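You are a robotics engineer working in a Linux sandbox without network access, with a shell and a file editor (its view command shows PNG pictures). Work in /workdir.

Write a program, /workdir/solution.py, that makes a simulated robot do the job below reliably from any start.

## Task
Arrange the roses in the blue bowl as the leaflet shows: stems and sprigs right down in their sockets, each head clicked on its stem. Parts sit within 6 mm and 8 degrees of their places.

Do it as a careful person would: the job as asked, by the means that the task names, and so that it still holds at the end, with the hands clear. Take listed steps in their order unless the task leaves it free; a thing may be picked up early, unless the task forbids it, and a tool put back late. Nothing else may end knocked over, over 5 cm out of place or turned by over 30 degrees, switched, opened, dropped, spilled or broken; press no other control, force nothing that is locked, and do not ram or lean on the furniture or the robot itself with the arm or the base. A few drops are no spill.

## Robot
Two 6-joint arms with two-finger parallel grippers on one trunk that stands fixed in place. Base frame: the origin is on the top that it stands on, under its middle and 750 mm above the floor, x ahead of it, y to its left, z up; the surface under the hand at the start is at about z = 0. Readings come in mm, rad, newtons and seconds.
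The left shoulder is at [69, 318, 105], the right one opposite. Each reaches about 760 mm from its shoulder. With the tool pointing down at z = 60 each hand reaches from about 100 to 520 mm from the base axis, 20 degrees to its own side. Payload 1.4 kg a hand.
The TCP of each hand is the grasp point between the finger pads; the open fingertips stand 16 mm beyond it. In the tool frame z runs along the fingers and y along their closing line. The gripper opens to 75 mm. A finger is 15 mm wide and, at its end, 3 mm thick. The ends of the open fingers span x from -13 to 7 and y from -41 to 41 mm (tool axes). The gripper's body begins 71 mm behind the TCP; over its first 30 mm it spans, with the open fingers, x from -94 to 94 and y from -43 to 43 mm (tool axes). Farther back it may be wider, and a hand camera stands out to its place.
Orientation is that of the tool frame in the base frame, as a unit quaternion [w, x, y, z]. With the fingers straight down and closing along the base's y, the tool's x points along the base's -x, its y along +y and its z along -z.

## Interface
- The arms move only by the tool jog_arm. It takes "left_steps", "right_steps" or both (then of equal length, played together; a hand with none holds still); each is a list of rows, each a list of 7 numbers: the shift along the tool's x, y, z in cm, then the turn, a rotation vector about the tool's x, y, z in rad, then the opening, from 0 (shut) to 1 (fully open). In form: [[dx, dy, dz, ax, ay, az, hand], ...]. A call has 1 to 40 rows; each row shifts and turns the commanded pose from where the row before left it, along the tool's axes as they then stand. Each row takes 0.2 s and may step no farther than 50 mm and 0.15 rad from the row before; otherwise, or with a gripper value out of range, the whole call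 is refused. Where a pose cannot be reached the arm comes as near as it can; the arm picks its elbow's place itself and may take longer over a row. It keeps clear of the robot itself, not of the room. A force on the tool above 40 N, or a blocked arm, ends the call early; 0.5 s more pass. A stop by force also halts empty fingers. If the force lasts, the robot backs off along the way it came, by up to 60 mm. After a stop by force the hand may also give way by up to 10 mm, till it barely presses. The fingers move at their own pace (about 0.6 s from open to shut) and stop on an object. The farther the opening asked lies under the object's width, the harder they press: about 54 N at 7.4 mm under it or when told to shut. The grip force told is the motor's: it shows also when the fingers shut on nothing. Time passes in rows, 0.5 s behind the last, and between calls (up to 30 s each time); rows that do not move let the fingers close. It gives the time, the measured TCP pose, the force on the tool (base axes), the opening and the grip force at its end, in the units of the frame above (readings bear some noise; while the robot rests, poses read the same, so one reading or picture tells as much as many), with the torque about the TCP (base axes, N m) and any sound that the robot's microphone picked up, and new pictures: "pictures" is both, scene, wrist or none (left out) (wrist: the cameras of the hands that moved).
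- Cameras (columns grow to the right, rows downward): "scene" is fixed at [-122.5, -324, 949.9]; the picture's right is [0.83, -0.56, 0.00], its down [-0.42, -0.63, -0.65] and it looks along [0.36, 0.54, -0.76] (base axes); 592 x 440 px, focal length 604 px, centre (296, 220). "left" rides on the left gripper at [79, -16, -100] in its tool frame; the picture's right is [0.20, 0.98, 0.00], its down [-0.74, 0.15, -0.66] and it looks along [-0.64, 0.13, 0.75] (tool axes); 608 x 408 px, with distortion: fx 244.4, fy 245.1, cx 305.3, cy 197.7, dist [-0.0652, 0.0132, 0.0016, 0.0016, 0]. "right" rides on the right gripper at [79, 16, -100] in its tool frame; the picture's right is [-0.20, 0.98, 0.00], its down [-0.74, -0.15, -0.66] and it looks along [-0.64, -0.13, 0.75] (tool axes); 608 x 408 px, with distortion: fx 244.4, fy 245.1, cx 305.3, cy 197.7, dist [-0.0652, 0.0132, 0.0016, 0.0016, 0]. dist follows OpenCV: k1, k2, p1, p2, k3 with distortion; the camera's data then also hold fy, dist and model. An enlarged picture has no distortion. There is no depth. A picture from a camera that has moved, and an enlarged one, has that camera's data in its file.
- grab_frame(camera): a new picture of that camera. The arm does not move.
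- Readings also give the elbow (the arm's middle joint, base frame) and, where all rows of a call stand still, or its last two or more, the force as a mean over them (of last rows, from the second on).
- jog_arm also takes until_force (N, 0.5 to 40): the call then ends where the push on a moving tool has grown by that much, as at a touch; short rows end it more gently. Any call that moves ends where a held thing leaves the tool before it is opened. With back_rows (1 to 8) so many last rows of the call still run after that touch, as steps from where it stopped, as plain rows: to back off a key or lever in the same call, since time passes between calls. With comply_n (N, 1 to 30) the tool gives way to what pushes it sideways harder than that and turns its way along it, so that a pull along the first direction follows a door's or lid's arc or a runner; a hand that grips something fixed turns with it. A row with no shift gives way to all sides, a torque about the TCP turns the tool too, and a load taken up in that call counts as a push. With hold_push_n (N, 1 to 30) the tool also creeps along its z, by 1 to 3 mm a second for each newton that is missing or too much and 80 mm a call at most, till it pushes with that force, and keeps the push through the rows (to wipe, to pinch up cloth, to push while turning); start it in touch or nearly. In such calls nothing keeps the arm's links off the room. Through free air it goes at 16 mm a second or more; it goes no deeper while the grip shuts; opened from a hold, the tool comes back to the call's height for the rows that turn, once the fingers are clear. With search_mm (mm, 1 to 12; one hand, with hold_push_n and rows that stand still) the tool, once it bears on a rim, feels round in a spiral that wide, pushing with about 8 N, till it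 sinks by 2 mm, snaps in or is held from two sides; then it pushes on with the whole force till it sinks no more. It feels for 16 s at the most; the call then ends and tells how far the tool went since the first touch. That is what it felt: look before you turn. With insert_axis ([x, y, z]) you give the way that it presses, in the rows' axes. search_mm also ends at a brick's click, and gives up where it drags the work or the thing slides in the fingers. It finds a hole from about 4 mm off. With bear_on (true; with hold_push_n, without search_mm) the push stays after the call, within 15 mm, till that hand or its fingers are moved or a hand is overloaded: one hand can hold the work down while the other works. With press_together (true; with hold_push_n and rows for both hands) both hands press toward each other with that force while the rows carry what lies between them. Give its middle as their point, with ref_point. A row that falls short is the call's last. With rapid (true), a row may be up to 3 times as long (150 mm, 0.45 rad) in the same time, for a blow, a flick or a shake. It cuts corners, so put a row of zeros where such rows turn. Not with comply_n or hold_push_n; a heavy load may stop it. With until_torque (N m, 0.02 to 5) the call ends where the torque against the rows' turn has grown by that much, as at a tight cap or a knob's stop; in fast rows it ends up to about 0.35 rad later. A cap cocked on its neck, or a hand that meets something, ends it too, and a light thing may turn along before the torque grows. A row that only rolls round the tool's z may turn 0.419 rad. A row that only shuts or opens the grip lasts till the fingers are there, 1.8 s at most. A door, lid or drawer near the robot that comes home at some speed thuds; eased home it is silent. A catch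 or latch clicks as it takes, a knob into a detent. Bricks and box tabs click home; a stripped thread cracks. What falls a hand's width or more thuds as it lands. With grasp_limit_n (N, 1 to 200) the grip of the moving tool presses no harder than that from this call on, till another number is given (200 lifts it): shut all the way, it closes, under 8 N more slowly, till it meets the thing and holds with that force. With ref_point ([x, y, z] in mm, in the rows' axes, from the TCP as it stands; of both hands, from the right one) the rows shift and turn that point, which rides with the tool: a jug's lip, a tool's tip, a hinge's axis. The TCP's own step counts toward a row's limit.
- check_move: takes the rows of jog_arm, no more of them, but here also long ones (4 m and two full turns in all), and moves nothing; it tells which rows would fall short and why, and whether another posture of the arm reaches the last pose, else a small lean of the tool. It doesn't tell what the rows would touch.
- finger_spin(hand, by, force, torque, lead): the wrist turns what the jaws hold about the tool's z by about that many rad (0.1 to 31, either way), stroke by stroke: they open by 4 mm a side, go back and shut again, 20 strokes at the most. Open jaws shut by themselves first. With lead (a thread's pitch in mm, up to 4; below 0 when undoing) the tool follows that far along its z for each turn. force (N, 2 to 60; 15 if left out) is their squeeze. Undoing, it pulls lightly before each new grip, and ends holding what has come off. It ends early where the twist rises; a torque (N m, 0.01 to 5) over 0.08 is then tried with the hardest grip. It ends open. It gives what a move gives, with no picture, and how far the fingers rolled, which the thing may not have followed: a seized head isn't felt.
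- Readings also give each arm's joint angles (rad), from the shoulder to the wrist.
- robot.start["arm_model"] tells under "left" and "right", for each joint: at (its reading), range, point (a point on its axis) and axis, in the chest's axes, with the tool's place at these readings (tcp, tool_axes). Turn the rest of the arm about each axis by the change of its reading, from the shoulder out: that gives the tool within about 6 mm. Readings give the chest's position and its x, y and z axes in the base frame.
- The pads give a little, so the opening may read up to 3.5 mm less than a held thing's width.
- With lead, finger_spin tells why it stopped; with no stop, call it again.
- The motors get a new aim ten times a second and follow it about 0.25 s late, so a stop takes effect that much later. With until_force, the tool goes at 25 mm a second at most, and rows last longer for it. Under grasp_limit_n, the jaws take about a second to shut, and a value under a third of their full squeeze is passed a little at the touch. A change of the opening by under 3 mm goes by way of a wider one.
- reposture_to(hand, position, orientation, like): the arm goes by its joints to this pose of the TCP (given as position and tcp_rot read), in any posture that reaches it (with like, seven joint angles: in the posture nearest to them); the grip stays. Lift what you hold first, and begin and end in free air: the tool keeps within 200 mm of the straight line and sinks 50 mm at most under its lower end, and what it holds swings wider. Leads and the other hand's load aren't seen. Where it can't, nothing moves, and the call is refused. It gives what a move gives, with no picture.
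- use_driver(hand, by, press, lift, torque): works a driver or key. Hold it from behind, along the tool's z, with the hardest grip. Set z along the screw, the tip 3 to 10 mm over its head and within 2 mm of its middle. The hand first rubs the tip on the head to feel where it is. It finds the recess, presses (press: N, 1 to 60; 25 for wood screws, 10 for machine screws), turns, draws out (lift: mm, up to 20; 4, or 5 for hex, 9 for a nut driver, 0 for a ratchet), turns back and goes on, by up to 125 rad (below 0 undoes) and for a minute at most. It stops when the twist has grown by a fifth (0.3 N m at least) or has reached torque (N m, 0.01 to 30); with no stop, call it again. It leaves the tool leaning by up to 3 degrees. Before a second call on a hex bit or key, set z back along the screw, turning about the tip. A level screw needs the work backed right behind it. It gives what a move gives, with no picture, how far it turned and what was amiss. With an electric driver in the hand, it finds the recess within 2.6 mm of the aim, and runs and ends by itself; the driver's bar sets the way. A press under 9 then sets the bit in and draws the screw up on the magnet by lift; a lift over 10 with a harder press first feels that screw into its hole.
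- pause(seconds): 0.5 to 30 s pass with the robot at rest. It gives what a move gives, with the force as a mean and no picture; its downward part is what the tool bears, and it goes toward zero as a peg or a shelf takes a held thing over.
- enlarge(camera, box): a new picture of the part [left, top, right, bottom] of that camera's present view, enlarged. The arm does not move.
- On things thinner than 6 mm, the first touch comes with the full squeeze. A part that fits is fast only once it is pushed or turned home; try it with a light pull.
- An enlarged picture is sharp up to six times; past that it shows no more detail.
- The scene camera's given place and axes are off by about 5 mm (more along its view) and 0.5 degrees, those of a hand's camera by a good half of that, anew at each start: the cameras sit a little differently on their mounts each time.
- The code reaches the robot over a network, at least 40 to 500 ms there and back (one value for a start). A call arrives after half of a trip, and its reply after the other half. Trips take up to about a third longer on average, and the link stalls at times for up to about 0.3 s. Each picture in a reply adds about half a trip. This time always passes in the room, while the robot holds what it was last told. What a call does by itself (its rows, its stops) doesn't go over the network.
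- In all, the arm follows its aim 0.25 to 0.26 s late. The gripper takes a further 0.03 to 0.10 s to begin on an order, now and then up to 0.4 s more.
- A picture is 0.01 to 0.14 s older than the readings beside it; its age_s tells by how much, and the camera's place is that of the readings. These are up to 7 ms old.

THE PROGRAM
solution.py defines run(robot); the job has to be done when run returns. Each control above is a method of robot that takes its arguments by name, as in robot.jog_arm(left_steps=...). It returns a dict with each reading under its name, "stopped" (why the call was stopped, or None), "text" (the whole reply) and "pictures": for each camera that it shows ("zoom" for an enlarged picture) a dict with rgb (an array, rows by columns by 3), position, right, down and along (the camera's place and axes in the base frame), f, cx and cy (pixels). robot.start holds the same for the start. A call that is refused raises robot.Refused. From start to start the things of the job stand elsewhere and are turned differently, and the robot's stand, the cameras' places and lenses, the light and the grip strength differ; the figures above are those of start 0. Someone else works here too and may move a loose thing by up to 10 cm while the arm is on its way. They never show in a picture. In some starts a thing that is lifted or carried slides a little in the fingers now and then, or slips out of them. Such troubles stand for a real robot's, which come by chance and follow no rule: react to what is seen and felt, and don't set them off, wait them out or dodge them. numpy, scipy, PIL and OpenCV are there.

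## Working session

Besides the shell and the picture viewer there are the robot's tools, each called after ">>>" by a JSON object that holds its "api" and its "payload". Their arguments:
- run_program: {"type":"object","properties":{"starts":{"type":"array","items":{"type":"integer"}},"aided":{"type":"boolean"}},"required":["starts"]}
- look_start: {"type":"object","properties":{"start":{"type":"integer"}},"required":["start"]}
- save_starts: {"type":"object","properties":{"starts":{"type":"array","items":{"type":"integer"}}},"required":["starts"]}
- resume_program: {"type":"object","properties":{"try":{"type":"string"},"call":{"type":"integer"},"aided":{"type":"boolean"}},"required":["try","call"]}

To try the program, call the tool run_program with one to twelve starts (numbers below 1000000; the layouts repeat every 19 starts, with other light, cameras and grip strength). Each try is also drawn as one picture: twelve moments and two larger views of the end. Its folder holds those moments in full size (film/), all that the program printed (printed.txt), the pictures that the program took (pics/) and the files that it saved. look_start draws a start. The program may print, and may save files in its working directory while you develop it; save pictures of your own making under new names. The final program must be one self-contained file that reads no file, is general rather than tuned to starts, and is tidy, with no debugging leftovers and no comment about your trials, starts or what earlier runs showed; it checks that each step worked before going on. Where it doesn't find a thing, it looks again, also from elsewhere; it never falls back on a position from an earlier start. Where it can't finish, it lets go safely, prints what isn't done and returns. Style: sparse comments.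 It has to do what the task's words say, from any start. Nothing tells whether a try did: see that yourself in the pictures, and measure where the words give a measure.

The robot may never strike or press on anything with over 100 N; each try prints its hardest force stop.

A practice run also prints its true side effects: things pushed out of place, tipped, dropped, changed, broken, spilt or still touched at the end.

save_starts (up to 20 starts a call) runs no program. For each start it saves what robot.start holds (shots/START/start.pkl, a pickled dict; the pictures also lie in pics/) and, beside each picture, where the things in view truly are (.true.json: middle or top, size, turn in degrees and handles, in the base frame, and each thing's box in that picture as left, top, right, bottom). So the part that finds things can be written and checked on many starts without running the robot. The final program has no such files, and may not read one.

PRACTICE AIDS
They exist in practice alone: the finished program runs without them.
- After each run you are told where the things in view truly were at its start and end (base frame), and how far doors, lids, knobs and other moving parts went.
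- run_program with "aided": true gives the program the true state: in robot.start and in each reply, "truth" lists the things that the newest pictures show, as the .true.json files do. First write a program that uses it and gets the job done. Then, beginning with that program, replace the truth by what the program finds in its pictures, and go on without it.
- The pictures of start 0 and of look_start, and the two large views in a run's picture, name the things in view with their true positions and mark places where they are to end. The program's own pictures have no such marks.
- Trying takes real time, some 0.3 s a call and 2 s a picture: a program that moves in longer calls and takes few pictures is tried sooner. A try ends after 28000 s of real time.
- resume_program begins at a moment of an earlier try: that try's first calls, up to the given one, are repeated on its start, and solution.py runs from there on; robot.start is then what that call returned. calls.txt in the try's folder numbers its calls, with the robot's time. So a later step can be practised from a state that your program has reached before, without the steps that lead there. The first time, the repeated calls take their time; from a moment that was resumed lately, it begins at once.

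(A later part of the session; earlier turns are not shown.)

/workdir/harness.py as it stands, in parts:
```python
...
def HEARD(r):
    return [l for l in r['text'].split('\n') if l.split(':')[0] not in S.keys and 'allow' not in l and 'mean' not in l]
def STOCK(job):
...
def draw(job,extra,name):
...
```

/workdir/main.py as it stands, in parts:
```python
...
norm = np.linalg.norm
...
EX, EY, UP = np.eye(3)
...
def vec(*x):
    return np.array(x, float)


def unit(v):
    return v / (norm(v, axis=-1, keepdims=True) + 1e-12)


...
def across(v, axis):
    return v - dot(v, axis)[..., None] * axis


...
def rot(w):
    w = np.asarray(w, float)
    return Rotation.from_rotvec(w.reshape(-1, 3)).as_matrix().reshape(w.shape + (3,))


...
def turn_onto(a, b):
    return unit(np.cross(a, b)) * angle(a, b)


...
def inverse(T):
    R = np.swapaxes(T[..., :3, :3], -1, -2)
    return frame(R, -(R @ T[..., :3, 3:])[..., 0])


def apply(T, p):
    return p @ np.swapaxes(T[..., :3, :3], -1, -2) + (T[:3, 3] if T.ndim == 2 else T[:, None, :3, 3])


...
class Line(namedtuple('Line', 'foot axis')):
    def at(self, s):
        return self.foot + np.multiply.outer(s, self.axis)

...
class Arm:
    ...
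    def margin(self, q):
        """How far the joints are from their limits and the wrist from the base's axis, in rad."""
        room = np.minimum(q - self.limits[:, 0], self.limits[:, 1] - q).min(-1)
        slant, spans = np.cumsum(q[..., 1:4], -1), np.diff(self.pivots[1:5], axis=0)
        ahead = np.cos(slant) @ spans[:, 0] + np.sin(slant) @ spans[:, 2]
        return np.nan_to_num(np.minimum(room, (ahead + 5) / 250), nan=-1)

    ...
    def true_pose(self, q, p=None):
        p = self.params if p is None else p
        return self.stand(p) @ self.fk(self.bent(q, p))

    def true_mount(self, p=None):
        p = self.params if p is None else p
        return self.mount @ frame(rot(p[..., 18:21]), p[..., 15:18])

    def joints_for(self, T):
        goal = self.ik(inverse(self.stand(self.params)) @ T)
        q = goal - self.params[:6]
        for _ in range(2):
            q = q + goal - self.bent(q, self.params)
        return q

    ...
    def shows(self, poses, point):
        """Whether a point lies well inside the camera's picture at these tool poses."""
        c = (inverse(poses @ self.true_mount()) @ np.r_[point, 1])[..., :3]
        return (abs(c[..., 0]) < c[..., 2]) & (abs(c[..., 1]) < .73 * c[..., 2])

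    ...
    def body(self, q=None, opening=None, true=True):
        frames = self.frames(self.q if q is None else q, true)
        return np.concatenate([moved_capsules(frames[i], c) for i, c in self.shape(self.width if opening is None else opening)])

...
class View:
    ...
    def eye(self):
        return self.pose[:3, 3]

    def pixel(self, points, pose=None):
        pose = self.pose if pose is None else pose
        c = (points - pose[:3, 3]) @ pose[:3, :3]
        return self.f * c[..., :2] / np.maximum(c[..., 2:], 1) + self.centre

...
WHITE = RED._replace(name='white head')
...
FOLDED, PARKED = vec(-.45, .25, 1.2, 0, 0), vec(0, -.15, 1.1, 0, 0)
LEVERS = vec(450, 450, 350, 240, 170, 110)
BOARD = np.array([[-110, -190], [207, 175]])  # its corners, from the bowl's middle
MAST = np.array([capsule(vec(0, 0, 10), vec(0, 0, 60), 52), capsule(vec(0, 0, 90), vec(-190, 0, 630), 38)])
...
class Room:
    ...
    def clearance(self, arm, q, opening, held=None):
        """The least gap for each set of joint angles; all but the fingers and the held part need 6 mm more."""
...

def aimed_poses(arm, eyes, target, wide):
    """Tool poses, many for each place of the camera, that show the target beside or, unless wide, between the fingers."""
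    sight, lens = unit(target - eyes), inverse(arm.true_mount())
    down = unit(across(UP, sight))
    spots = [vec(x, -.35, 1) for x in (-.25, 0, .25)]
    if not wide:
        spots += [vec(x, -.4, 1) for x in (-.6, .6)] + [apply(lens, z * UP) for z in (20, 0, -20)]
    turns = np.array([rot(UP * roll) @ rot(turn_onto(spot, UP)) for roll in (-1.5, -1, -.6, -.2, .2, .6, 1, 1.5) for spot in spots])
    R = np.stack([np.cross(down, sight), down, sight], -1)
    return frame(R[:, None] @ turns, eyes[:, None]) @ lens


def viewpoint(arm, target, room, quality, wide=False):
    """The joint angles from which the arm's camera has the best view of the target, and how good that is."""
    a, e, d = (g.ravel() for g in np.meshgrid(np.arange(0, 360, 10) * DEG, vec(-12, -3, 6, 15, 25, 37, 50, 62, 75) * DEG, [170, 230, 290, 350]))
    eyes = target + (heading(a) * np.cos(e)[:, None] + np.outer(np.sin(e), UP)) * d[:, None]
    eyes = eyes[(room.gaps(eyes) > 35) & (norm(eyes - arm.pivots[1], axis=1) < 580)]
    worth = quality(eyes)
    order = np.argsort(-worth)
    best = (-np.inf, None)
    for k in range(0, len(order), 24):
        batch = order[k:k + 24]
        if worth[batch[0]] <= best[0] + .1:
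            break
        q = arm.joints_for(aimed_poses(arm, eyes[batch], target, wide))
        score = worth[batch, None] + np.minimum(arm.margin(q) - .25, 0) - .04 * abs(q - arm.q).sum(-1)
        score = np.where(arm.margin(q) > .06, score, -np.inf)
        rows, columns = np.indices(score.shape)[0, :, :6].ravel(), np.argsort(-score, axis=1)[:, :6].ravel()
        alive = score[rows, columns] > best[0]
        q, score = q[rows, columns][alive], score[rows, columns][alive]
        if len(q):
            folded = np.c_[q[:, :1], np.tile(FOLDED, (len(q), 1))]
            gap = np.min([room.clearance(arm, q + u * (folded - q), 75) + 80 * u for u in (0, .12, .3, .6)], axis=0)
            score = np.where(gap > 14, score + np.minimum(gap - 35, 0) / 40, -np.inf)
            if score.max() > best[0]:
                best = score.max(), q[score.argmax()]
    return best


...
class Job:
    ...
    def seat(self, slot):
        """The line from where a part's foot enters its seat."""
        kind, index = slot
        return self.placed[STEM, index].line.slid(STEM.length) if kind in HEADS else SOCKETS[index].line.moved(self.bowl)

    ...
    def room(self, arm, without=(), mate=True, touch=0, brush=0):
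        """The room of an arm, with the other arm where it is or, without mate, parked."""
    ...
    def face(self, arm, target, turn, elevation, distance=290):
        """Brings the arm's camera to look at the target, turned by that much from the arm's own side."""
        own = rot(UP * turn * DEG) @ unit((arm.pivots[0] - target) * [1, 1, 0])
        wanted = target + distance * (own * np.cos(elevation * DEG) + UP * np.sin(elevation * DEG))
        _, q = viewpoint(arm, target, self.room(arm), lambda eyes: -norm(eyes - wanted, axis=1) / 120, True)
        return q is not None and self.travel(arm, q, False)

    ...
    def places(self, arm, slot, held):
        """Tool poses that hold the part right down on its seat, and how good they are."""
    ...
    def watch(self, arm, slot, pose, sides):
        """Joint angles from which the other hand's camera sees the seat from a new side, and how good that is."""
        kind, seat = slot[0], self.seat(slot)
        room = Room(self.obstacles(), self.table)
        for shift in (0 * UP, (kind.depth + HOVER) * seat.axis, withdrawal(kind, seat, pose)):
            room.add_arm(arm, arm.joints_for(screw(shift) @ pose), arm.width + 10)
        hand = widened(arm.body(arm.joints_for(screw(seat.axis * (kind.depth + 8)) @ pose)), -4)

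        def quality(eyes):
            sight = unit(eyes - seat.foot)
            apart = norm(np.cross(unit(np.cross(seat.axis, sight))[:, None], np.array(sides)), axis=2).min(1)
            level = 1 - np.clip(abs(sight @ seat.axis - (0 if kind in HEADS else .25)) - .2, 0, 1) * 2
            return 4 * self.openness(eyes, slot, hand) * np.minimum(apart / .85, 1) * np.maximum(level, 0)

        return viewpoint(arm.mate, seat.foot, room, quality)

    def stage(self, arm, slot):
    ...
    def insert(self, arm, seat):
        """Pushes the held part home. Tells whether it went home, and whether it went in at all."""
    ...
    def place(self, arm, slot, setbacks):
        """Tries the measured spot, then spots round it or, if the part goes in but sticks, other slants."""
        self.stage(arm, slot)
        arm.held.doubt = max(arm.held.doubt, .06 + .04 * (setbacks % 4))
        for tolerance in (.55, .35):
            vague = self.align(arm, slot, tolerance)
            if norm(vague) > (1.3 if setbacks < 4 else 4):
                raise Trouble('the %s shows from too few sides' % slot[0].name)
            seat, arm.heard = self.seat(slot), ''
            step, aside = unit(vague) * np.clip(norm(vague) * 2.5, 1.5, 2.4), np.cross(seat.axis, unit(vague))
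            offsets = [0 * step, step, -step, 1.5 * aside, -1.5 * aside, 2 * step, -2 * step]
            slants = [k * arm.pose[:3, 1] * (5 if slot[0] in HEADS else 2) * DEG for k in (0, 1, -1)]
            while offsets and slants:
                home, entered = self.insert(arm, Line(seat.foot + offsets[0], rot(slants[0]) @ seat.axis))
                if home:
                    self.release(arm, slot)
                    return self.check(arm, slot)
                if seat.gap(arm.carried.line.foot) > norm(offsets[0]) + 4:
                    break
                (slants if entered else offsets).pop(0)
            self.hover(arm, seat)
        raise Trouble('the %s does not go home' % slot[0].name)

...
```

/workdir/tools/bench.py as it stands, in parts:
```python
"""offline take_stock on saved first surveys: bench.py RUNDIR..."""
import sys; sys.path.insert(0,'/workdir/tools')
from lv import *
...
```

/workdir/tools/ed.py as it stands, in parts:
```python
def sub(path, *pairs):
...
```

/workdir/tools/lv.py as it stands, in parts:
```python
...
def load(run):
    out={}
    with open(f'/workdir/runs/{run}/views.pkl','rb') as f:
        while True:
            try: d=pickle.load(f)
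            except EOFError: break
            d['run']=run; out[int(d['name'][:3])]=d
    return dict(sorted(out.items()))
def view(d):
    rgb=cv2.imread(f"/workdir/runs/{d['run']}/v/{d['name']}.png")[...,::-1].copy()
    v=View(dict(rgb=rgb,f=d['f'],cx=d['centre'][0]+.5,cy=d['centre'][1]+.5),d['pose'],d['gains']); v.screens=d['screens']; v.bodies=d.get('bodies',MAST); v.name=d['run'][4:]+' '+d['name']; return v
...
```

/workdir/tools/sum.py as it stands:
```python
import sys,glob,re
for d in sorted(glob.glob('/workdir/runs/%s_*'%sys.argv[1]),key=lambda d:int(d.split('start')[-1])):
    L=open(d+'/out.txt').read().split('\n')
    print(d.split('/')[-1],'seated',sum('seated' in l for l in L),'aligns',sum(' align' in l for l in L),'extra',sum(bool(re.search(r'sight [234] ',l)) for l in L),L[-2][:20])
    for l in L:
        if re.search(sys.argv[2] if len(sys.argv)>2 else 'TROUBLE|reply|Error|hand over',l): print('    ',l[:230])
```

```bash
cd /workdir; python3 tools/sum.py 017 | cut -c1-150; grep -n -A400 'seated white head' runs/017_start101/out.txt | tail -n +1 | awk '/seated white head/{n++} n>=2' | cut -c1-190 | grep -v 'option\|\] head \|\] rod \|stands' | head -70
```

```text
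017_start95 seated 15 aligns 32 extra 12 [555 977s cpu92] sta
     [164 262s cpu44] TROUBLE the stem shows from too few sides
017_start97 seated 15 aligns 31 extra 15 [574 933s cpu87] sta
017_start99 seated 15 aligns 30 extra 15 [528 814s cpu88] sta
017_start101 seated 14 aligns 40 extra 22 [746 1616s cpu180]  
     [476 915s cpu83] TROUBLE the white head shows from too few sides
     [490 948s cpu86] TROUBLE the white head shows from too few sides
     [504 981s cpu90] TROUBLE the white head shows from too few sides
     [525 1037s cpu102] TROUBLE the fingers missed the white head
     [618 1252s cpu126]   reply stopped in row 19 (right hand): the arm was blocked; the commanded pose is now the measured one ['stops so far: 1', 's
     [618 1252s cpu126] TROUBLE the right arm was stopped: stopped in row 19 (right hand): the arm was blocked; the commanded pose is now the measured
     [619 1253s cpu126]   reply None ['stops so far: 1']
     [620 1254s cpu126]   reply None ['stops so far: 1']
     [621 1256s cpu126]   reply None ['stops so far: 1']
     [623 1266s cpu127]   reply None ['stops so far: 1']
     [626 1281s cpu132]   reply None ['stops so far: 1']
     [628 1281s cpu133] TROUBLE the white head does not show over its seat
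     [629 1284s cpu133]   reply None ['stops so far: 1']
     [630 1286s cpu133]   reply None ['stops so far: 1']
     [631 1287s cpu133]   reply None ['stops so far: 1']
     [633 1296s cpu133]   reply None ['stops so far: 1']
     [636 1312s cpu140]   reply None ['stops so far: 1']
     [638 1312s cpu141] TROUBLE the white head does not show over its seat
     [639 1316s cpu141]   reply None ['stops so far: 1']
     [640 1317s cpu141]   reply None ['stops so far: 1']
     [641 1318s cpu141]   reply None ['stops so far: 1']
     [643 1328s cpu141]   reply None ['stops so far: 1']
     [646 1367s cpu170]   reply None ['stops so far: 1']
     [648 1368s cpu170]   reply None ['stops so far: 1']
     [650 1372s cpu170]   reply None ['stops so far: 1']
     [651 1375s cpu170]   reply None ['stops so far: 1']
     [652 1377s cpu170]   reply None ['stops so far: 1']
     [653 1378s cpu170]   reply None ['stops so far: 1']
     [654 1379s cpu170]   reply None ['stops so far: 1']
     [655 1382s cpu170]   reply None ['stops so far: 1']
     [657 1384s cpu170]   reply None ['stops so far: 1']
     [660 1389s cpu170]   reply None ['stops so far: 1']
     [661 1392s cpu170]   reply None ['stops so far: 1']
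     [662 1393s cpu170]   reply None ['stops so far: 1']
     [663 1396s cpu170]   reply None ['stops so far: 1']
     [665 1402s cpu172]   reply None ['stops so far: 1']
     [668 1407s cpu173]   reply None ['stops so far: 1']
     [669 1410s cpu173]   reply None ['stops so far: 1']
     [672 1415s cpu174]   reply None ['stops so far: 1']
     [673 1417s cpu174]   reply None ['stops so far: 1']
     [674 1420s cpu174]   reply None ['stops so far: 1']
     [675 1424s cpu174]   reply None ['stops so far: 1']
     [676 1428s cpu174]   reply None ['stops so far: 1']
     [677 1432s cpu174]   reply None ['stops so far: 1']
     [678 1435s cpu174]   reply None ['stops so far: 1']
     [679 1437s cpu174]   reply None ['stops so far: 1']
     [680 1440s cpu174]   reply None ['stops so far: 1']
     [681 1443s cpu174]   reply None ['stops so far: 1']
     [682 1445s cpu174]   reply None ['stops so far: 1']
     [683 1448s cpu174]   reply None ['stops so far: 1']
     [684 1451s cpu174]   reply None ['stops so far: 1']
     [685 1454s cpu174]   reply None ['stops so far: 1']
     [686 1456s cpu174]   reply None ['stops so far: 1']
     [687 1458s cpu174]   reply None ['stops so far: 1']
     [688 1461s cpu174]   reply None ['stops so far: 1']
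     [689 1465s cpu174]   reply None ['stops so far: 1']
     [690 1470s cpu174]   reply None ['stops so far: 1']
     [691 1473s cpu174]   reply None ['stops so far: 1']
     [692 1476s cpu174]   reply None ['stops so far: 1']
     [693 1478s cpu174]   reply None ['stops so far: 1']
     [694 1481s cpu174]   reply None ['stops so far: 1']
     [695 1485s cpu175]   reply None ['stops so far: 1']
     [696 1488s cpu175]   reply None ['stops so far: 1']
     [697 1490s cpu175]   reply None ['stops so far: 1']
     [698 1492s cpu175]   reply None ['stops so far: 1']
     [699 1495s cpu175]   reply None ['stops so far: 1']
     [700 1498s cpu175]   reply None ['stops so far: 1']
     [701 1501s cpu175]   reply None ['stops so far: 1']
     [702 1503s cpu175]   reply None ['stops so far: 1']
     [703 1506s cpu175]   reply None ['stops so far: 1']
     [704 1509s cpu175]   reply None ['stops so far: 1']
     [705 1512s cpu175]   reply None ['stops so far: 1']
     [706 1516s cpu175]   reply None ['stops so far: 1']
     [707 1518s cpu175]   reply None ['stops so far: 1']
     [708 1521s cpu175]   reply None ['stops so far: 1']
     [709 1523s cpu175]   reply None ['stops so far: 1']
     [710 1526s cpu175]   reply None ['stops so far: 1']
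     [711 1529s cpu175]   reply None ['stops so far: 1']
     [712 1532s cpu175]   reply None ['stops so far: 1']
     [713 1534s cpu175]   reply None ['stops so far: 1']
     [714 1537s cpu175]   reply None ['stops so far: 1']
     [715 1540s cpu175]   reply None ['stops so far: 1']
     [716 1544s cpu175]   reply None ['stops so far: 1']
     [717 1547s cpu175]   reply None ['stops so far: 1']
     [720 1552s cpu176]   reply None ['stops so far: 1']
     [723 1558s cpu178]   reply None ['stops so far: 1']
     [724 1560s cpu178]   reply None ['stops so far: 1']
     [725 1564s cpu178]   reply None ['stops so far: 1']
     [726 1566s cpu178]   reply None ['stops so far: 1']
     [727 1569s cpu178]   reply None ['stops so far: 1']
     [727 1569s cpu178] TROUBLE the white head does not go home
     [728 1570s cpu178]   reply None ['stops so far: 1']
     [729 1571s cpu178]   reply None ['stops so far: 1']
     [730 1572s cpu178]   reply None ['stops so far: 1']
     [732 1582s cpu178]   reply None ['stops so far: 1']
     [735 1593s cpu180]   reply None ['stops so far: 1']
     [737 1595s cpu180]   reply None ['stops so far: 1']
     [739 1598s cpu180]   reply None ['stops so far: 1']
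     [740 1601s cpu180]   reply None ['stops so far: 1']
     [741 1603s cpu180]   reply None ['stops so far: 1']
     [742 1604s cpu180]   reply None ['stops so far: 1']
     [743 1606s cpu180]   reply None ['stops so far: 1']
     [744 1608s cpu180]   reply None ['stops so far: 1']
     [746 1616s cpu180]   reply None ['stops so far: 1']
017_start103 seated 15 aligns 30 extra 6 [601 966s cpu119] st
     [150 215s cpu38] TROUBLE the stem is not where it was
017_start104 seated 15 aligns 30 extra 8 [633 989s cpu123] st
     [148 212s cpu40] TROUBLE the stem is not where it was
017_start107 seated 15 aligns 30 extra 8 [540 875s cpu87] sta
017_start108 seated 15 aligns 30 extra 4 [547 828s cpu98] sta
267:[458 873s cpu78] seated white head 3
268-[458 873s cpu78] plan white head [287.8  110.89   8.72] 0.02 right 52.00 4
269-[461 883s cpu79] sight 0.56 [1.73 0.36 0.  ]
270-[465 892s cpu79] grip 46.20
271-[466 894s cpu80] stage 4 right 7.44 -inf
272-[466 894s cpu80] route ends right [20.75 -4.67] [ 1.42  0.59 -0.68  0.87 -0.01 -0.85]
273-[471 907s cpu81]   sight 0 [(1, 1.27), (7, 1.29), (0, -0.44)] [(78, -0.1), (111, -0.19), (122, 1.16)] chi 0 0.15
274-[471 907s cpu81]   sight 1 [] [] chi 0 0
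275-[472 907s cpu81]   sight 2 [] [(78, -0.86), (111, -1.23)] chi 0 0.35
276-[472 907s cpu82] align [ 3.87 -3.74  2.43] slant 0.5 height 21.9 [ 0.08 -0.63 -0.67] [-0.79  0.01 -0.61] 3.00
277-[475 915s cpu82]   sight 0 [(1, 0.09), (7, 0.01), (0, 0.05)] [(78, 1.46), (111, 1.35), (122, -1.45)] chi 0 0.15
278-[475 915s cpu82]   sight 1 [] [] chi 0 0
279-[476 915s cpu82]   sight 2 [] [(78, -0.4), (104, -0.59)] chi 0 0.35
280-[476 915s cpu83] align [-1.29  1.83 -0.79] slant 0.7 height 7.0 [ 0.07 -0.47 -0.76] [-0.79  0.02 -0.61] 3.00
281-[476 915s cpu83] TROUBLE the white head shows from too few sides
282-[482 930s cpu84] stage 4 right 8.93 -inf
283-[485 940s cpu85]   sight 0 [(1, -0.11), (7, 0.01), (0, 0.0)] [(78, 0.55), (111, 0.64), (122, 0.23)] chi 0 0.15
284-[485 940s cpu85]   sight 1 [] [] chi 0 0
285-[486 940s cpu85]   sight 2 [] [(78, -2.17), (111, -2.39), (122, 2.07)] chi 0 0.35
286-[486 940s cpu86] align [ 0.62 -0.5   0.38] slant 0.4 height 25.0 [ 0.12 -0.5  -0.86] [-0.79  0.01 -0.61] 3.00
287-[489 948s cpu86]   sight 0 [(1, -0.02), (7, -0.02), (0, 0.0)] [(78, -1.88), (111, -1.97), (122, 0.24)] chi 0 0.15
288-[489 948s cpu86]   sight 1 [] [] chi 0 0
289-[490 948s cpu86]   sight 2 [] [(78, -2.58), (101, -2.85)] chi 0 0.35
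290-[490 948s cpu86] align [ 0.73 -0.01  0.46] slant 0.3 height 6.6 [ 0.14 -0.37 -0.92] [-0.79  0.02 -0.61] 3.00
291-[490 948s cpu86] TROUBLE the white head shows from too few sides
292-[496 962s cpu88] stage 4 right 6.97 -inf
293-[499 973s cpu88]   sight 0 [(1, -0.12), (7, -0.0), (0, -0.05)] [(78, 1.48), (111, 1.63), (122, -0.46)] chi 0 0.15
294-[499 973s cpu88]   sight 1 [] [] chi 0 0
295-[500 973s cpu88]   sight 2 [] [(78, -0.79), (111, -0.89), (122, 1.78)] chi 0 0.35
296-[500 973s cpu89] align [ 1.86 -2.64  1.12] slant 0.3 height 27.5 [ 0.23 -0.43 -0.99] [-0.79  0.01 -0.61] 3.00
297-[502 981s cpu89] settle right 1 [-1.48 -0.18 -1.52]
298-[503 981s cpu89]   sight 0 [(1, 0.04), (7, -0.01), (0, 0.2)] [(78, -0.11), (111, -0.31), (122, 0.48)] chi 0 0.15
299-[503 981s cpu89]   sight 1 [] [] chi 0 0
300-[504 981s cpu89]   sight 2 [] [(78, -2.29), (101, -2.6)] chi 0 0.35
301-[504 981s cpu90] align [-1.23 -0.72 -0.78] slant 0.4 height 6.4 [ 0.08 -0.25 -1.09] [-0.79  0.02 -0.61] 3.00
302-[504 981s cpu90] TROUBLE the white head shows from too few sides
331-[510 996s cpu101] put down Line(foot=array([ 85.89, 134.2 ,   9.69]), axis=array([ 0.85, -0.04,  0.53])) 0.01 28
332-[515 1020s cpu101] settle right 1 [-1.6  -0.13 -0.28]
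333-[519 1028s cpu102] plan white head [ 85.89 134.2    9.69] 0.01 right 60.00 4
334-[522 1030s cpu102] sight 0.39 [-8.53  9.33  0.  ]
335-[525 1037s cpu102] grip 38.50
336-[525 1037s cpu102] TROUBLE the fingers missed the white head
337-[532 1049s cpu103] route left [56.78 29.26] 19 2
345-[579 1142s cpu120] stock 1 whi [ 88 117  10][0.44 0.81 0.39]
346-[579 1142s cpu120] plan white head [ 88.44 117.45   9.68] 0.00 right 80.00 4
347-[579 1142s cpu120] route right [125.36  16.41] 19 2
348-[582 1160s cpu120] sight 0.42 [ 1.98  3.35 -0.  ]
349-[585 1167s cpu120] settle right 1 [-0.36 -0.99  4.09]
350-[586 1169s cpu121] grip 45.80
351-[587 1171s cpu123] stage 4 right 15.37 -inf
352-[590 1181s cpu123]   sight 0 [(1, -2.34), (7, -1.74), (0, -2.65)] [(85, -1.03), (111, -1.21), (122, -1.74)] chi 1 0.15
353-[590 1181s cpu123]   sight 1 [] [] chi 0 0
354-[591 1181s cpu123]   sight 2 [] [] chi 0 0
355-[591 1181s cpu124] align [-1.8   1.1  -1.14] slant 5.2 height 17.0 [ 0.97 -0.47  2.74] [-0.97 -0.06 -0.23] 3.00
356-[593 1189s cpu124] settle right 1 [ 1.63  1.24 -4.34]
357-[594 1189s cpu124]   sight 0 [(1, -0.31), (7, -0.27), (0, -0.49)] [(85, 0.47), (111, 0.89)] chi 0 0.15
358-[594 1189s cpu124]   sight 1 [] [] chi 0 0
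359-[595 1189s cpu125]   sight 2 [] [] chi 0 0
360-[595 1189s cpu126] align [-1.96  1.73 -1.2 ] slant 0.6 height 2.0 [ 1.38 -0.21  2.91] [-0.97 -0.07 -0.24] 3.00
361-[598 1198s cpu126] push 8 0.00 0.00 reached -1.3 [3.13 1.45 1.93] [-0.1  2.9  2.2] 45.80    
362-[600 1203s cpu126] push 8 0.00 0.00 reached -1.3 [2.57 1.07 1.58] [-0.4  1.1  1.1] 45.80      
363-[602 1208s cpu126] settle right 1 [ 0.74 -0.26  1.4 ]
364-[603 1210s cpu126] push 8 0.00 0.00 reached -1.0 [2.62 2.23 1.61] [-1.  -0.2  1.4] 45.80         
365-[605 1215s cpu126] settle right 1 [-0.07 -0.5   2.44]
366-[606 1218s cpu126] push 8 0.00 0.00 reached 1.7 [ 2.78 -0.25  1.71] [-0.5  1.4  1.4] 45.80            
367-[609 1225s cpu126] push 8 0.00 0.00 reached -1.2 [2.8  0.57 1.72] [-1.5 -0.2  1. ] 45.80               
368-[611 1230s cpu126] settle right 1 [-1.1  -0.56  1.4 ]
369-[612 1232s cpu126] push 8 0.00 0.00 reached -0.3 [3.85 1.32 2.37] [-0.7 -0.4  1.4] 45.80                  
370-[614 1237s cpu126] settle right 1 [-0.72  0.05  2.73]
371-[615 1239s cpu126] push 8 0.00 0.00 reached 5.7 [-1.04  0.2  -0.64] [0.6 0.4 1.4] 45.80                     
```

```bash
cd /workdir && sed -i "s/and 'allow' not in l and 'mean' not in l/and 'allow' not in l and 'mean' not in l and 'stops so far' not in l/" harness.py && ls runs/017_start101/*.pkl runs/017_start101/fail* | xargs -n1 basename | tr '\n' ' '; grep -h ' stage ' runs/017_*/out.txt | awk '$NF<2.6{print}' ; cat > /tmp/w1.py <<'EOF'
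import sys; sys.path.insert(0,'/workdir')
import pickle,main,harness as H
from main import *
main.LOG=lambda *a:0
j=pickle.load(open('/workdir/runs/017_start101/job479.pkl','rb')) if len(sys.argv)<2 else pickle.load(open(sys.argv[1],'rb'))
arm=j.carrier; slot=(WHITE,4); seat=j.seat(slot); print(seat, arm.mate.pivots[0])
poses,scores=j.places(arm,slot,arm.held.line); print(scores.round(1))
for k in np.flatnonzero(scores>0):
    own = unit(np.cross(seat.axis, (poses[k] @ arm.true_mount())[:3, 3] - seat.foot))
    w,q=j.watch(arm,slot,poses[k],[own]); print(k,scores[k].round(1),(poses[k] @ arm.true_mount())[:3, 3].round(),w,q if q is None else (arm.mate.true_pose(q)@arm.mate.true_mount())[:3,3].round())
k=scores.argmax(); H.draw(j,[arm.body(arm.joints_for(poses[k]))],'/tmp/a.png')
EOF
python3 /tmp/w1.py $(ls runs/017_start101/job4[7-9]*.pkl | head -1)
```

```text
job064.pkl job092.pkl job117.pkl job144.pkl job181.pkl job211.pkl job238.pkl job266.pkl job294.pkl job321.pkl job351.pkl job385.pkl job408.pkl job433.pkl job458.pkl job482.pkl job496.pkl job510.pkl job579.pkl job624.pkl job634.pkl job644.pkl views.pkl [466 894s cpu80] stage 4 right 7.44 -inf
[482 930s cpu84] stage 4 right 8.93 -inf
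[496 962s cpu88] stage 4 right 6.97 -inf
[587 1171s cpu123] stage 4 right 15.37 -inf
[624 1266s cpu131] stage 4 right 17.77 -0.72
[634 1296s cpu139] stage 4 right 16.38 -0.72
[663 1396s cpu171] stage 4 right 16.34 -inf
[553 883s cpu112] stage 4 left 15.34 2.52
[287 444s cpu56] stage 8 left 14.80 2.49
Line(foot=array([184.78, 261.64, 173.22]), axis=array([-0.53, -0.01,  0.85])) [ 60.1 299.9  64.1]
[-104.  -104.   -16.9  -20.4  -22.4  -22.2  -19.6  -15.2   -9.3   -2.5    4.4    9.    -7.6 -104.  -104.  -104.  -104.  -104.  -104.  -104.  -104.  -104.  -104.  -104.  -104.  -104.  -104.  -104.
 -104.  -104.  -104.  -104.  -104.  -104.  -104.  -104. ]
10 4.4 [178. 132. 191.] -inf None
11 9.0 [197. 135. 203.] -inf Nonels: cannot access 'runs/017_start101/fail*': No such file or directory
```

View /tmp/a.png

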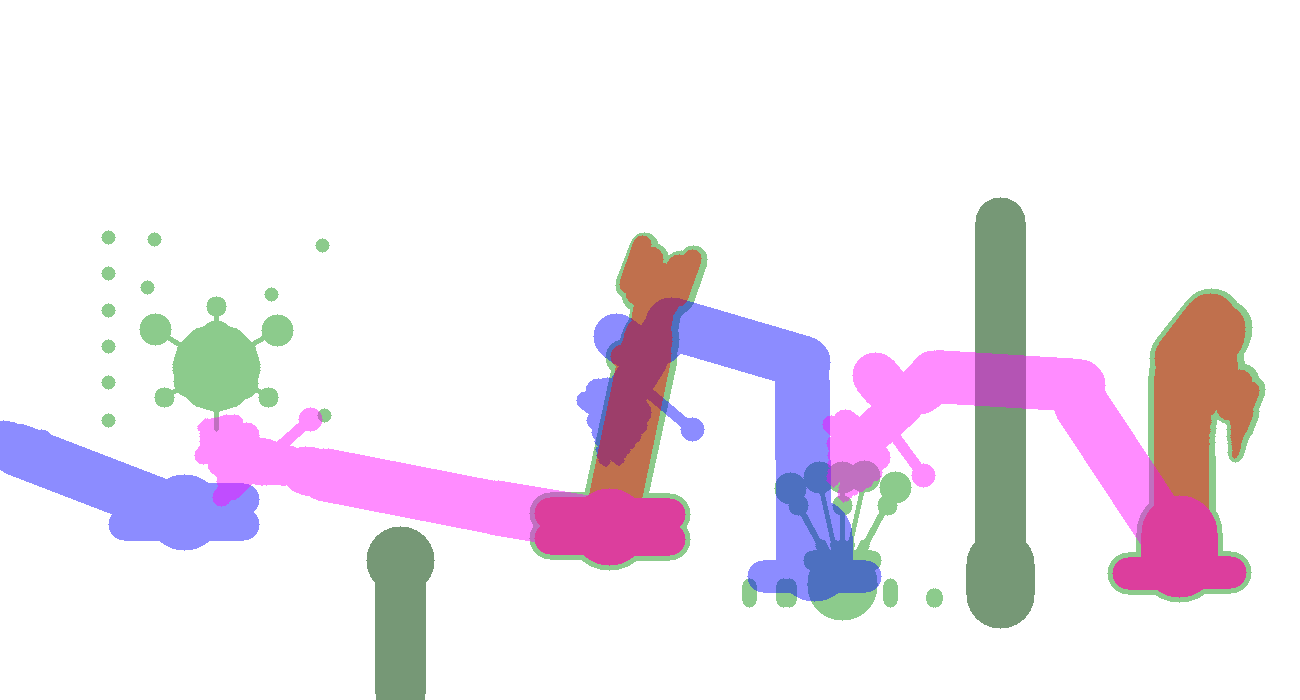

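```bash
cd /workdir && cat > /tmp/w2.py <<'EOF'
import sys; sys.path.insert(0,'/workdir')
import pickle,main,harness as H,time
from main import *
main.LOG=lambda *a:0
j=pickle.load(open(sys.argv[1],'rb'))
arm=j.carrier; slot=(WHITE,4); seat=j.seat(slot); print(arm.mate.limits.T)
poses,scores=j.places(arm,slot,arm.held.line); k=scores.argmax()
def vp(a,target,room,quality,wide=False):
    t=time.process_time()
    q=np.random.default_rng(0).uniform(a.limits[:,0]+.07,a.limits[:,1]-.07,(100000,6)); T=a.true_pose(q); eye=(T@a.true_mount())[:,:3,3]
    d=norm(eye-target,axis=1); ok=a.shows(T,target)&(d<560)&(d>120)&(eye[:,2]>40)&(a.margin(q)>.06); q,eye,T,d=q[ok],eye[ok],T[ok],d[ok]
    w=quality(eye); o=np.argsort(-w)[:1500]; g=room.clearance(a,q[o],75); print(ok.sum(),(g>14).sum(),time.process_time()-t)
    for i,gg in list(zip(o[g>14],g[g>14]))[:10]:
        folded=np.r_[q[i,:1],FOLDED]
        print(w[i].round(2),eye[i].round(),d[i].round(),q[i],gg.round(),[room.clearance(a,(q[i]+u*(folded-q[i]))[None],75).round()[0]+80*u for u in (.12,.3,.6)],apply(inverse(T[i]@a.true_mount()),target)/d[i])
    return 0,None
main.viewpoint=vp
own = unit(np.cross(seat.axis, (poses[k] @ arm.true_mount())[:3, 3] - seat.foot))
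j.watch(arm,slot,poses[k],[own])
EOF
python3 /tmp/w2.py runs/017_start101/job482.pkl
```

```text
[[-3.02 -1.54 -1.05 -1.54 -1.48 -2.06]
 [ 2.58  2.06  1.48  1.54  1.48  2.06]]
412 12 1.348049439
2.79 [372. 290. 419.] 310.0 [ 0.38 -0.   -0.09  1.43  0.78 -1.48] 15.0 [np.float64(28.6), np.float64(38.0), np.float64(54.0)] [0.67 0.27 0.69]
1.97 [-207.  194.  113.] 402.0 [-2.4   0.23  0.34  1.4  -0.24 -1.61] 17.0 [np.float64(38.6), np.float64(48.0), np.float64(65.0)] [0.66 0.31 0.69]
1.87 [204. 539. 252.] 289.0 [ 0.7  -0.34  0.34  1.24  0.36  1.9 ] 24.0 [np.float64(33.6), np.float64(49.0), np.float64(74.0)] [-0.66  0.33  0.67]
1.14 [305. 316. 423.] 282.0 [ 0.61 -0.34  0.17  1.41  0.73 -1.6 ] 27.0 [np.float64(36.6), np.float64(42.0), np.float64(58.0)] [0.56 0.24 0.8 ]
0.54 [123. 523. 319.] 305.0 [ 0.73 -0.53  0.34  1.36 -0.02  1.9 ] 26.0 [np.float64(35.6), np.float64(49.0), np.float64(73.0)] [-0.5   0.44  0.74]
0.05 [ 47. 459. 273.] 260.0 [ 0.81 -0.68  0.49  1.39 -0.03  1.43] 14.0 [np.float64(24.6), np.float64(41.0), np.float64(71.0)] [-0.63  0.37  0.68]
0.0 [168. 410. 532.] 388.0 [-0.36 -0.54 -0.21  1.43 -0.77  1.89] 35.0 [np.float64(34.6), np.float64(38.0), np.float64(54.0)] [-0.54  0.42  0.73]
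0.0 [199. 284. 491.] 319.0 [ 0.73 -0.64  0.24  1.25  1.12 -1.67] 25.0 [np.float64(33.6), np.float64(43.0), np.float64(52.0)] [0.48 0.42 0.77]
0.0 [240. 183. 488.] 329.0 [-0.13 -0.57 -0.06  1.24 -0.07 -1.92] 25.0 [np.float64(35.6), np.float64(33.0), np.float64(21.0)] [0.65 0.25 0.72]
0.0 [265. 291. 518.] 355.0 [ 0.63 -0.32 -0.26  1.45  0.7  -1.55] 28.0 [np.float64(37.6), np.float64(51.0), np.float64(74.0)] [0.69 0.19 0.7 ]
```

```bash
cd /workdir && cat > /tmp/e3.py <<'EOF'
import sys; sys.path.insert(0,'/workdir/tools')
from ed import sub
sub('src/d_plan.py',
("def aimed_poses","    R = np.stack([np.cross(down"),'''def aimed_poses(arm, eyes, target, spots):
    """Tool poses, many for each place of the camera, that show the target at one of these spots of the picture."""
    sight, lens = unit(target - eyes), inverse(arm.true_mount())
    down = unit(across(UP, sight))
    turns = np.array([rot(UP * roll) @ rot(turn_onto(vec(*spot, 1), UP)) for roll in (-1.5, -1, -.6, -.2, .2, .6, 1, 1.5) for spot in spots])
''',
"def viewpoint(arm, target, room, quality, wide=False):","def viewpoint(arm, target, room, quality, spots):",
"aimed_poses(arm, eyes[batch], target, wide)","aimed_poses(arm, eyes[batch], target, spots)",
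"[170, 230, 290, 350]","[170, 230, 290, 350, 410]",
"""BOARD = np.array""","""# spots in a hand camera's picture that its fingers leave free
AHEAD = [(-.25, -.35), (0, -.35), (.25, -.35)]
INNER = AHEAD + [(-.6, -.4), (.6, -.4), (0, -.16), (0, -.05), (0, .08)]
OUTER = list(product((-.93, .93), (-.5, -.15, .2, .55)))
BOARD = np.array""")
sub('src/f_job.py',
"/ 120, True)","/ 120, AHEAD)",
"""        return viewpoint(arm.mate, seat.foot, room, quality)
""","""        best = viewpoint(arm.mate, seat.foot, room, quality, INNER)
        return best if best[0] > 2.3 else max(best, viewpoint(arm.mate, seat.foot, room, quality, OUTER), key=lambda option: option[0])
""",
"(1.3 if setbacks < 4 else 4)","(1.3 if setbacks < 2 else 4)")
EOF
python3 /tmp/e3.py && ./build.sh && python3 - <<'EOF'
import pickle,main
from main import *
j=pickle.load(open('/workdir/runs/017_start101/job482.pkl','rb'))
for a in j.arms: print([(lambda c:(c[:2]/c[2]).round(2))(apply(inverse(a.mount),z*UP)) for z in (20,0,-20)])
EOF
for n in 482 496 624 634; do python3 /tmp/w1.py runs/017_start101/job$n.pkl 2>&1 | grep -v '^\[\|^ \|^Line'; done
```

```text
[array([-0.  , -0.13]), array([-0.  , -0.04]), array([-0.01,  0.07])]
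[array([ 0.  , -0.13]), array([ 0.  , -0.04]), array([0.  , 0.07])]
10 4.4 [178. 132. 191.] 3.2126366537284534 [416. 262. 348.]
11 9.0 [197. 135. 203.] 3.3146311597503355 [371. 583. 346.]
10 3.1 [176. 133. 191.] 2.755743688174152 [342. 537. 321.]
11 7.3 [195. 135. 203.] 3.2955247460767265 [369. 584. 346.]
7 10.5 [156. 155. 117.] 3.69575581769019 [465. 264. 383.]
8 15.7 [173. 147. 127.] 3.69575581769019 [465. 264. 383.]
9 19.9 [190. 143. 138.] 3.69575581769019 [465. 264. 383.]
10 15.5 [208. 142. 149.] 3.657493831911381 [465. 264. 383.]
11 7.8 [226. 145. 160.] 3.532599308290776 [465. 264. 383.]
12 5.1 [243. 152. 171.] 3.769735174878427 [344. 538. 320.]
13 10.6 [259. 162. 181.] 3.7777396236431673 [313. 613. 346.]
7 10.5 [156. 155. 117.] 3.6957538641184 [465. 264. 383.]
8 15.7 [173. 147. 127.] 3.6957538641184 [465. 264. 383.]
9 19.9 [190. 143. 138.] 3.6957538641184 [465. 264. 383.]
10 15.5 [208. 142. 149.] 3.657491878339591 [465. 264. 383.]
11 7.8 [226. 145. 160.] 3.5325973547189857 [465. 264. 383.]
12 5.1 [243. 152. 171.] 3.7697226868377904 [344. 538. 320.]
13 10.6 [259. 162. 181.] 3.7777271356025306 [313. 613. 346.]
```

```bash
cd /workdir && sed -i 's/(0, -.16), (0, -.05), (0, .08)/(0, -.13), (0, -.04), (0, .07)/' src/d_plan.py && ./build.sh; for s in 103 104; do grep -B3 -A1 TROUBLE runs/017_start$s/out.txt | cut -c1-170;  grep ' stock' runs/017_start$s/out.txt | cut -c1-330; done; grep -B16 -A12 TROUBLE runs/017_start95/out.txt | cut -c1-170; python3 - <<'EOF'
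import sys; sys.path.insert(0,'/workdir/tools')
from lv import *
ims=[]
for run,call in (('017_start103',150),('017_start104',148)):
    D=load(run); d=[d for d in D.values() if d['call']==call][0]; v=view(d); im=v.rgb[...,::-1].copy()
    for p in d['loose']:
        a,b=v.pixel(p.line.at(vec(0,p.kind.length))).astype(int); cv2.line(im,tuple(map(int,a)),tuple(map(int,b)),(0,0,255),1)
    ims.append(im); print(d['name'])
cv2.imwrite('/tmp/a.png',np.hstack(ims))
EOF
```

```text
[146 208s cpu36] lean [3, 3] [-1.    4.07 -0.86]
[146 208s cpu36] seated stem 1
[146 208s cpu38] plan stem [297.04 354.66   8.  ] 0.17 left 52.00 5
[150 215s cpu38] TROUBLE the stem is not where it was
[205 282s cpu51] rod 0.84 0.85 stem [351.06 355.01   8.  ] [0. 0. 1.]
[62 75s cpu25] stock 15 ste [402 355   8]; ste [246 355   8]; ste [507 354   8]; ste [454 354   8]; ste [297 355   8]; ste [351 353   8]; spr [431 289   8]; spr [424 118   8]; spr [468 242  10][0.75 0.65 0.14]; red [254  80  10]; red [500 128   8]; red [500  45   8]; whi [333  46  10]; whi [415  46  11]; whi [498 211  10]
[205 282s cpu57] stock 12 ste [351 355   8]; ste [454 353   8]; ste [297 354   8]; spr [432 290   8]; spr [424 117   8]; spr [468 240  10][0.72 0.68 0.14]; red [254  80   9]; red [500 129   9]; red [501  45   9]; whi [333  46   9]; whi [415  45  11]; whi [499 212   9]
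[144 204s cpu37] lean [3, 3] [ 0.19  4.03 -1.44]
[144 204s cpu37] seated stem 1
[144 204s cpu39] plan stem [248.11 357.85   8.  ] 0.21 left 44.00 5
[148 212s cpu40] TROUBLE the stem is not where it was
[180 258s cpu44] fix right 9 True 3.00
[63 73s cpu24] stock 15 ste [405 358   8]; ste [351 357   8]; ste [457 357   8]; ste [248 358   8]; ste [300 358   8]; ste [195 357   8]; spr [449 292   8]; spr [381 295   8]; spr [375 123   8]; red [ 92 123   1]; red [459 121  10]; red [449  50  10]; whi [284  50  11]; whi [365  50  13]; whi [447 217  10]
[204 283s cpu59] stock 12 ste [299 360   8]; ste [247 358   8]; spr [448 292   8]; spr [381 296   8]; ste [196 360   8]; spr [375 123   8]; red [ 92 123   2]; red [460 122  10]; red [450  52   9]; whi [285  51  10]; whi [366  52  11]; whi [448 218  11]
[583 919s cpu113] stock 0 
[151 239s cpu41] grip 5.10
[152 242s cpu41] stage 5 left 6.79 3.45
[152 242s cpu41] route right [57.34 17.94] 11 2
[154 247s cpu42] route left [30.68 16.82] 15 3
[157 255s cpu42]   sight 0 [(5, 0.2), (60, 0.24), (0, 1.05)] [] chi 0 0.80
[158 255s cpu42] fix right 0 False 0.00
[158 255s cpu42] fix right 10 False 12.12
[158 255s cpu42]   sight 1 [] [] chi 0 0
[159 255s cpu42]   sight 2 [(5, 0.73), (53, 0.75), (0, 0.81)] [] chi 0 0.35
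[159 255s cpu43] align [1.08 3.42 1.4 ] slant 0.4 height 21.6 [-0.97  0.12  0.61] [-0.79 -0.   -0.62] 2.03
[162 262s cpu43]   sight 0 [(5, -0.19), (60, -0.2), (0, 0.24)] [] chi 0 0.80
[163 262s cpu43] fix right 0 False 0.00
[163 262s cpu43] fix right 10 False 12.12
[163 262s cpu43]   sight 1 [] [] chi 0 0
[164 262s cpu43]   sight 2 [(5, 0.11), (51, 0.12), (0, 0.03)] [] chi 0 0.35
[164 262s cpu44] align [-0.29  0.5   0.33] slant 0.1 height 6.6 [-1.07  0.17  0.91] [-0.79 -0.   -0.62] 2.03
[164 262s cpu44] TROUBLE the stem shows from too few sides
[172 281s cpu45] stage 3 left 6.82 3.89
[177 293s cpu45]   sight 0 [(5, -0.02), (60, -0.21), (0, 0.2)] [] chi 0 0.80
[178 293s cpu45]   sight 1 [(5, -0.72), (60, -0.65), (0, 1.75)] [] chi 1 0.15
[178 293s cpu45] align [-3.13 -0.34  1.07] slant 0.2 height 22.6 [-1.97  0.21 -0.54] [-0.79 -0.   -0.61] 0.79
[181 299s cpu45]   sight 0 [(5, 0.04), (60, -0.06), (0, -0.73)] [] chi 0 0.80
[182 299s cpu45]   sight 1 [(5, 0.12), (60, 0.26), (0, -0.4)] [] chi 0 0.15
[183 299s cpu45]   sight 2 [(5, 0.19), (60, 0.34), (0, 0.09)] [] chi 1 0.35
[186 306s cpu46]   sight 3 [(5, 0.16), (60, 0.39), (0, -0.39)] [] chi 0 0.15
[186 306s cpu46] align [ 0.09 -0.02 -0.01] slant 0.2 height 8.1 [-1.94  0.56 -0.03] [-0.79 -0.   -0.61] 0.25
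[187 309s cpu46] push 12 0.00 0.00 reached 1.3 [ 0.89  0.4  -0.46] [0.6 4.5 5.2] 5.10  
[188 311s cpu46] push 12 0.00 0.70 reached 11.9 [-0.42  0.37 -0.07] [-0.7 -2.5 -1.3] 5.10   
[189 313s cpu46] push 20 0.00 0.00 reached 20.0 [-0.18 -0.03  0.07] [0.  1.5 1. ] 5.10    
047_pre_l
048_pre_l
```

View /tmp/a.png

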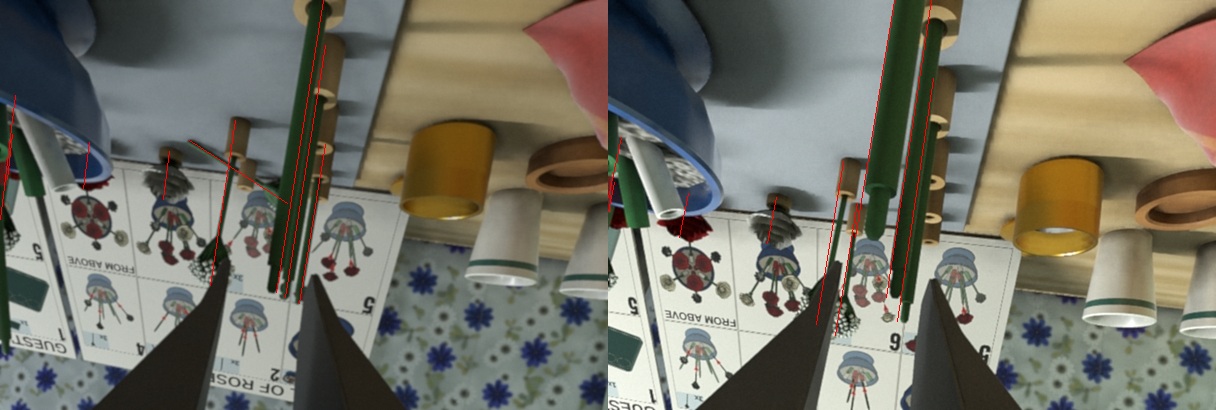

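```bash
cd /workdir && python3 tools/aim.py 017_start95 157 159 2>&1 | tail -3; cat tools/aim.py | head -30; grep -c 'fix .* False' runs/017_*/out.txt;  grep -h '  sight' runs/017_*/out.txt | sed 's/.*sight \([0-9]\) \(\[\]\|\[(\).* \([0-9.]*\)$/\1 \2 \3/' | sort | uniq -c;  grep -h '  sight' runs/017_*/out.txt | awk '$(NF-1)>12' | cut -c1-150
```

```text
"""aim.py RUN call0 call1 [ncols scale]: aim views with the held line (magenta) and the seat"""
import sys; sys.path.insert(0,'/workdir/tools')
from lv import *
D=load(sys.argv[1]); a,b=int(sys.argv[2]),int(sys.argv[3]); ims=[];names=[]
for d in D.values():
    if a<=d['call']<=b and 'wide' not in d['name']:
        v=view(d); im=v.rgb.copy()
        for h in d['held']:
            if h: dots(im,v.pixel(h.line.at(np.arange(0,h.kind.length,5.))),(255,0,255))
        if 'pre' in d['name']:
            for p in d['loose']: dots(im,v.pixel(p.line.at(np.arange(0,p.kind.length,5.))),(0,255,255))
        ims.append(im); names.append('%d '%d['call']+d['name'])
sheet(ims,names,int(sys.argv[4]) if len(sys.argv)>4 else 4,float(sys.argv[5]) if len(sys.argv)>5 else .65)
runs/017_start101/out.txt:2
runs/017_start103/out.txt:2
runs/017_start104/out.txt:9
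runs/017_start107/out.txt:2
runs/017_start108/out.txt:5
runs/017_start95/out.txt:8
runs/017_start97/out.txt:8
runs/017_start99/out.txt:2
    164 0 [( 0.15
     73 0 [( 0.80
      6 0 [] 0
      9 0 [] 0.15
      3 0 [] 0.80
    230 1 [( 0.15
     25 1 [] 0
     22 2 [( 0.35
     13 2 [] 0
     20 2 [] 0.35
     19 3 [( 0.15
      8 3 [] 0
      8 4 [( 0.15
[423 804s cpu75]   sight 1 [(1, 4.59), (7, 4.25), (0, 0.3)] [(78, 1.77), (111, 1.8), (122, 0.98)] chi 23 0.15
[426 808s cpu75]   sight 1 [(1, 0.08), (7, 0.13), (0, 1.08)] [(78, -0.23), (111, -0.14), (122, 1.23)] chi 16 0.15
[561 903s cpu113]   sight 1 [(1, -0.71), (7, -0.81), (0, 1.53)] [(78, -0.85), (111, -1.0), (122, 0.5)] chi 13 0.15
[565 908s cpu113]   sight 1 [(1, 0.25), (7, 0.2), (0, 1.34)] [(78, 0.07), (111, -0.11), (122, 0.74)] chi 15 0.15
[538 850s cpu105]   sight 1 [(1, -5.36), (7, -5.08), (0, 2.26)] [(82, -0.11), (111, -0.79), (122, 2.48)] chi 50 0.15
[542 854s cpu105]   sight 1 [(1, -3.97), (7, -3.85), (0, 2.52)] [(82, -1.02), (111, -1.77), (122, 2.72)] chi 61 0.15
[546 856s cpu106]   sight 3 [(1, -3.58), (7, -3.37), (0, 1.3)] [(78, -0.72), (111, -1.49), (122, 1.98)] chi 38 0.15
[328 472s cpu62]   sight 1 [(1, 7.56), (7, 7.62), (0, -1.95)] [(78, 2.43), (111, 2.64), (122, 1.0)] chi 13 0.15
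[406 592s cpu72]   sight 1 [(1, 3.36), (7, 3.21), (0, -0.45)] [(78, 0.93), (111, 0.89), (122, 1.97)] chi 25 0.15
[410 597s cpu72]   sight 1 [(1, 0.18), (7, 0.11), (0, 1.09)] [(78, 0.04), (111, 0.21), (122, 1.23)] chi 20 0.15
[457 685s cpu78]   sight 1 [(1, -8.71), (7, -8.56), (0, -0.94)] [(78, 0.94), (111, 0.52), (122, 0.74)] chi 13 0.15
[481 852s cpu83]   sight 1 [(1, 1.26), (7, 1.01), (0, 1.54)] [(78, 1.58), (111, 2.62), (122, 0.97)] chi 19 0.15
[484 855s cpu83]   sight 1 [(1, 0.11), (7, -0.03), (0, 0.84)] [(78, -0.01), (111, 0.11), (122, 0.74)] chi 13 0.15
[398 606s cpu71]   sight 1 [(1, 1.22), (7, 1.05), (0, -0.5)] [(79, 1.03), (111, 0.95), (122, -2.48)] chi 14 0.15
[427 655s cpu75]   sight 1 [(1, 0.24), (7, 0.19), (0, 1.54)] [(78, -1.1), (111, -1.57), (122, 2.7)] chi 32 0.15
[431 660s cpu75]   sight 1 [(1, -0.24), (7, -0.33), (0, 0.34)] [(78, 0.08), (111, 0.22), (122, -0.0)] chi 16 0.15
```

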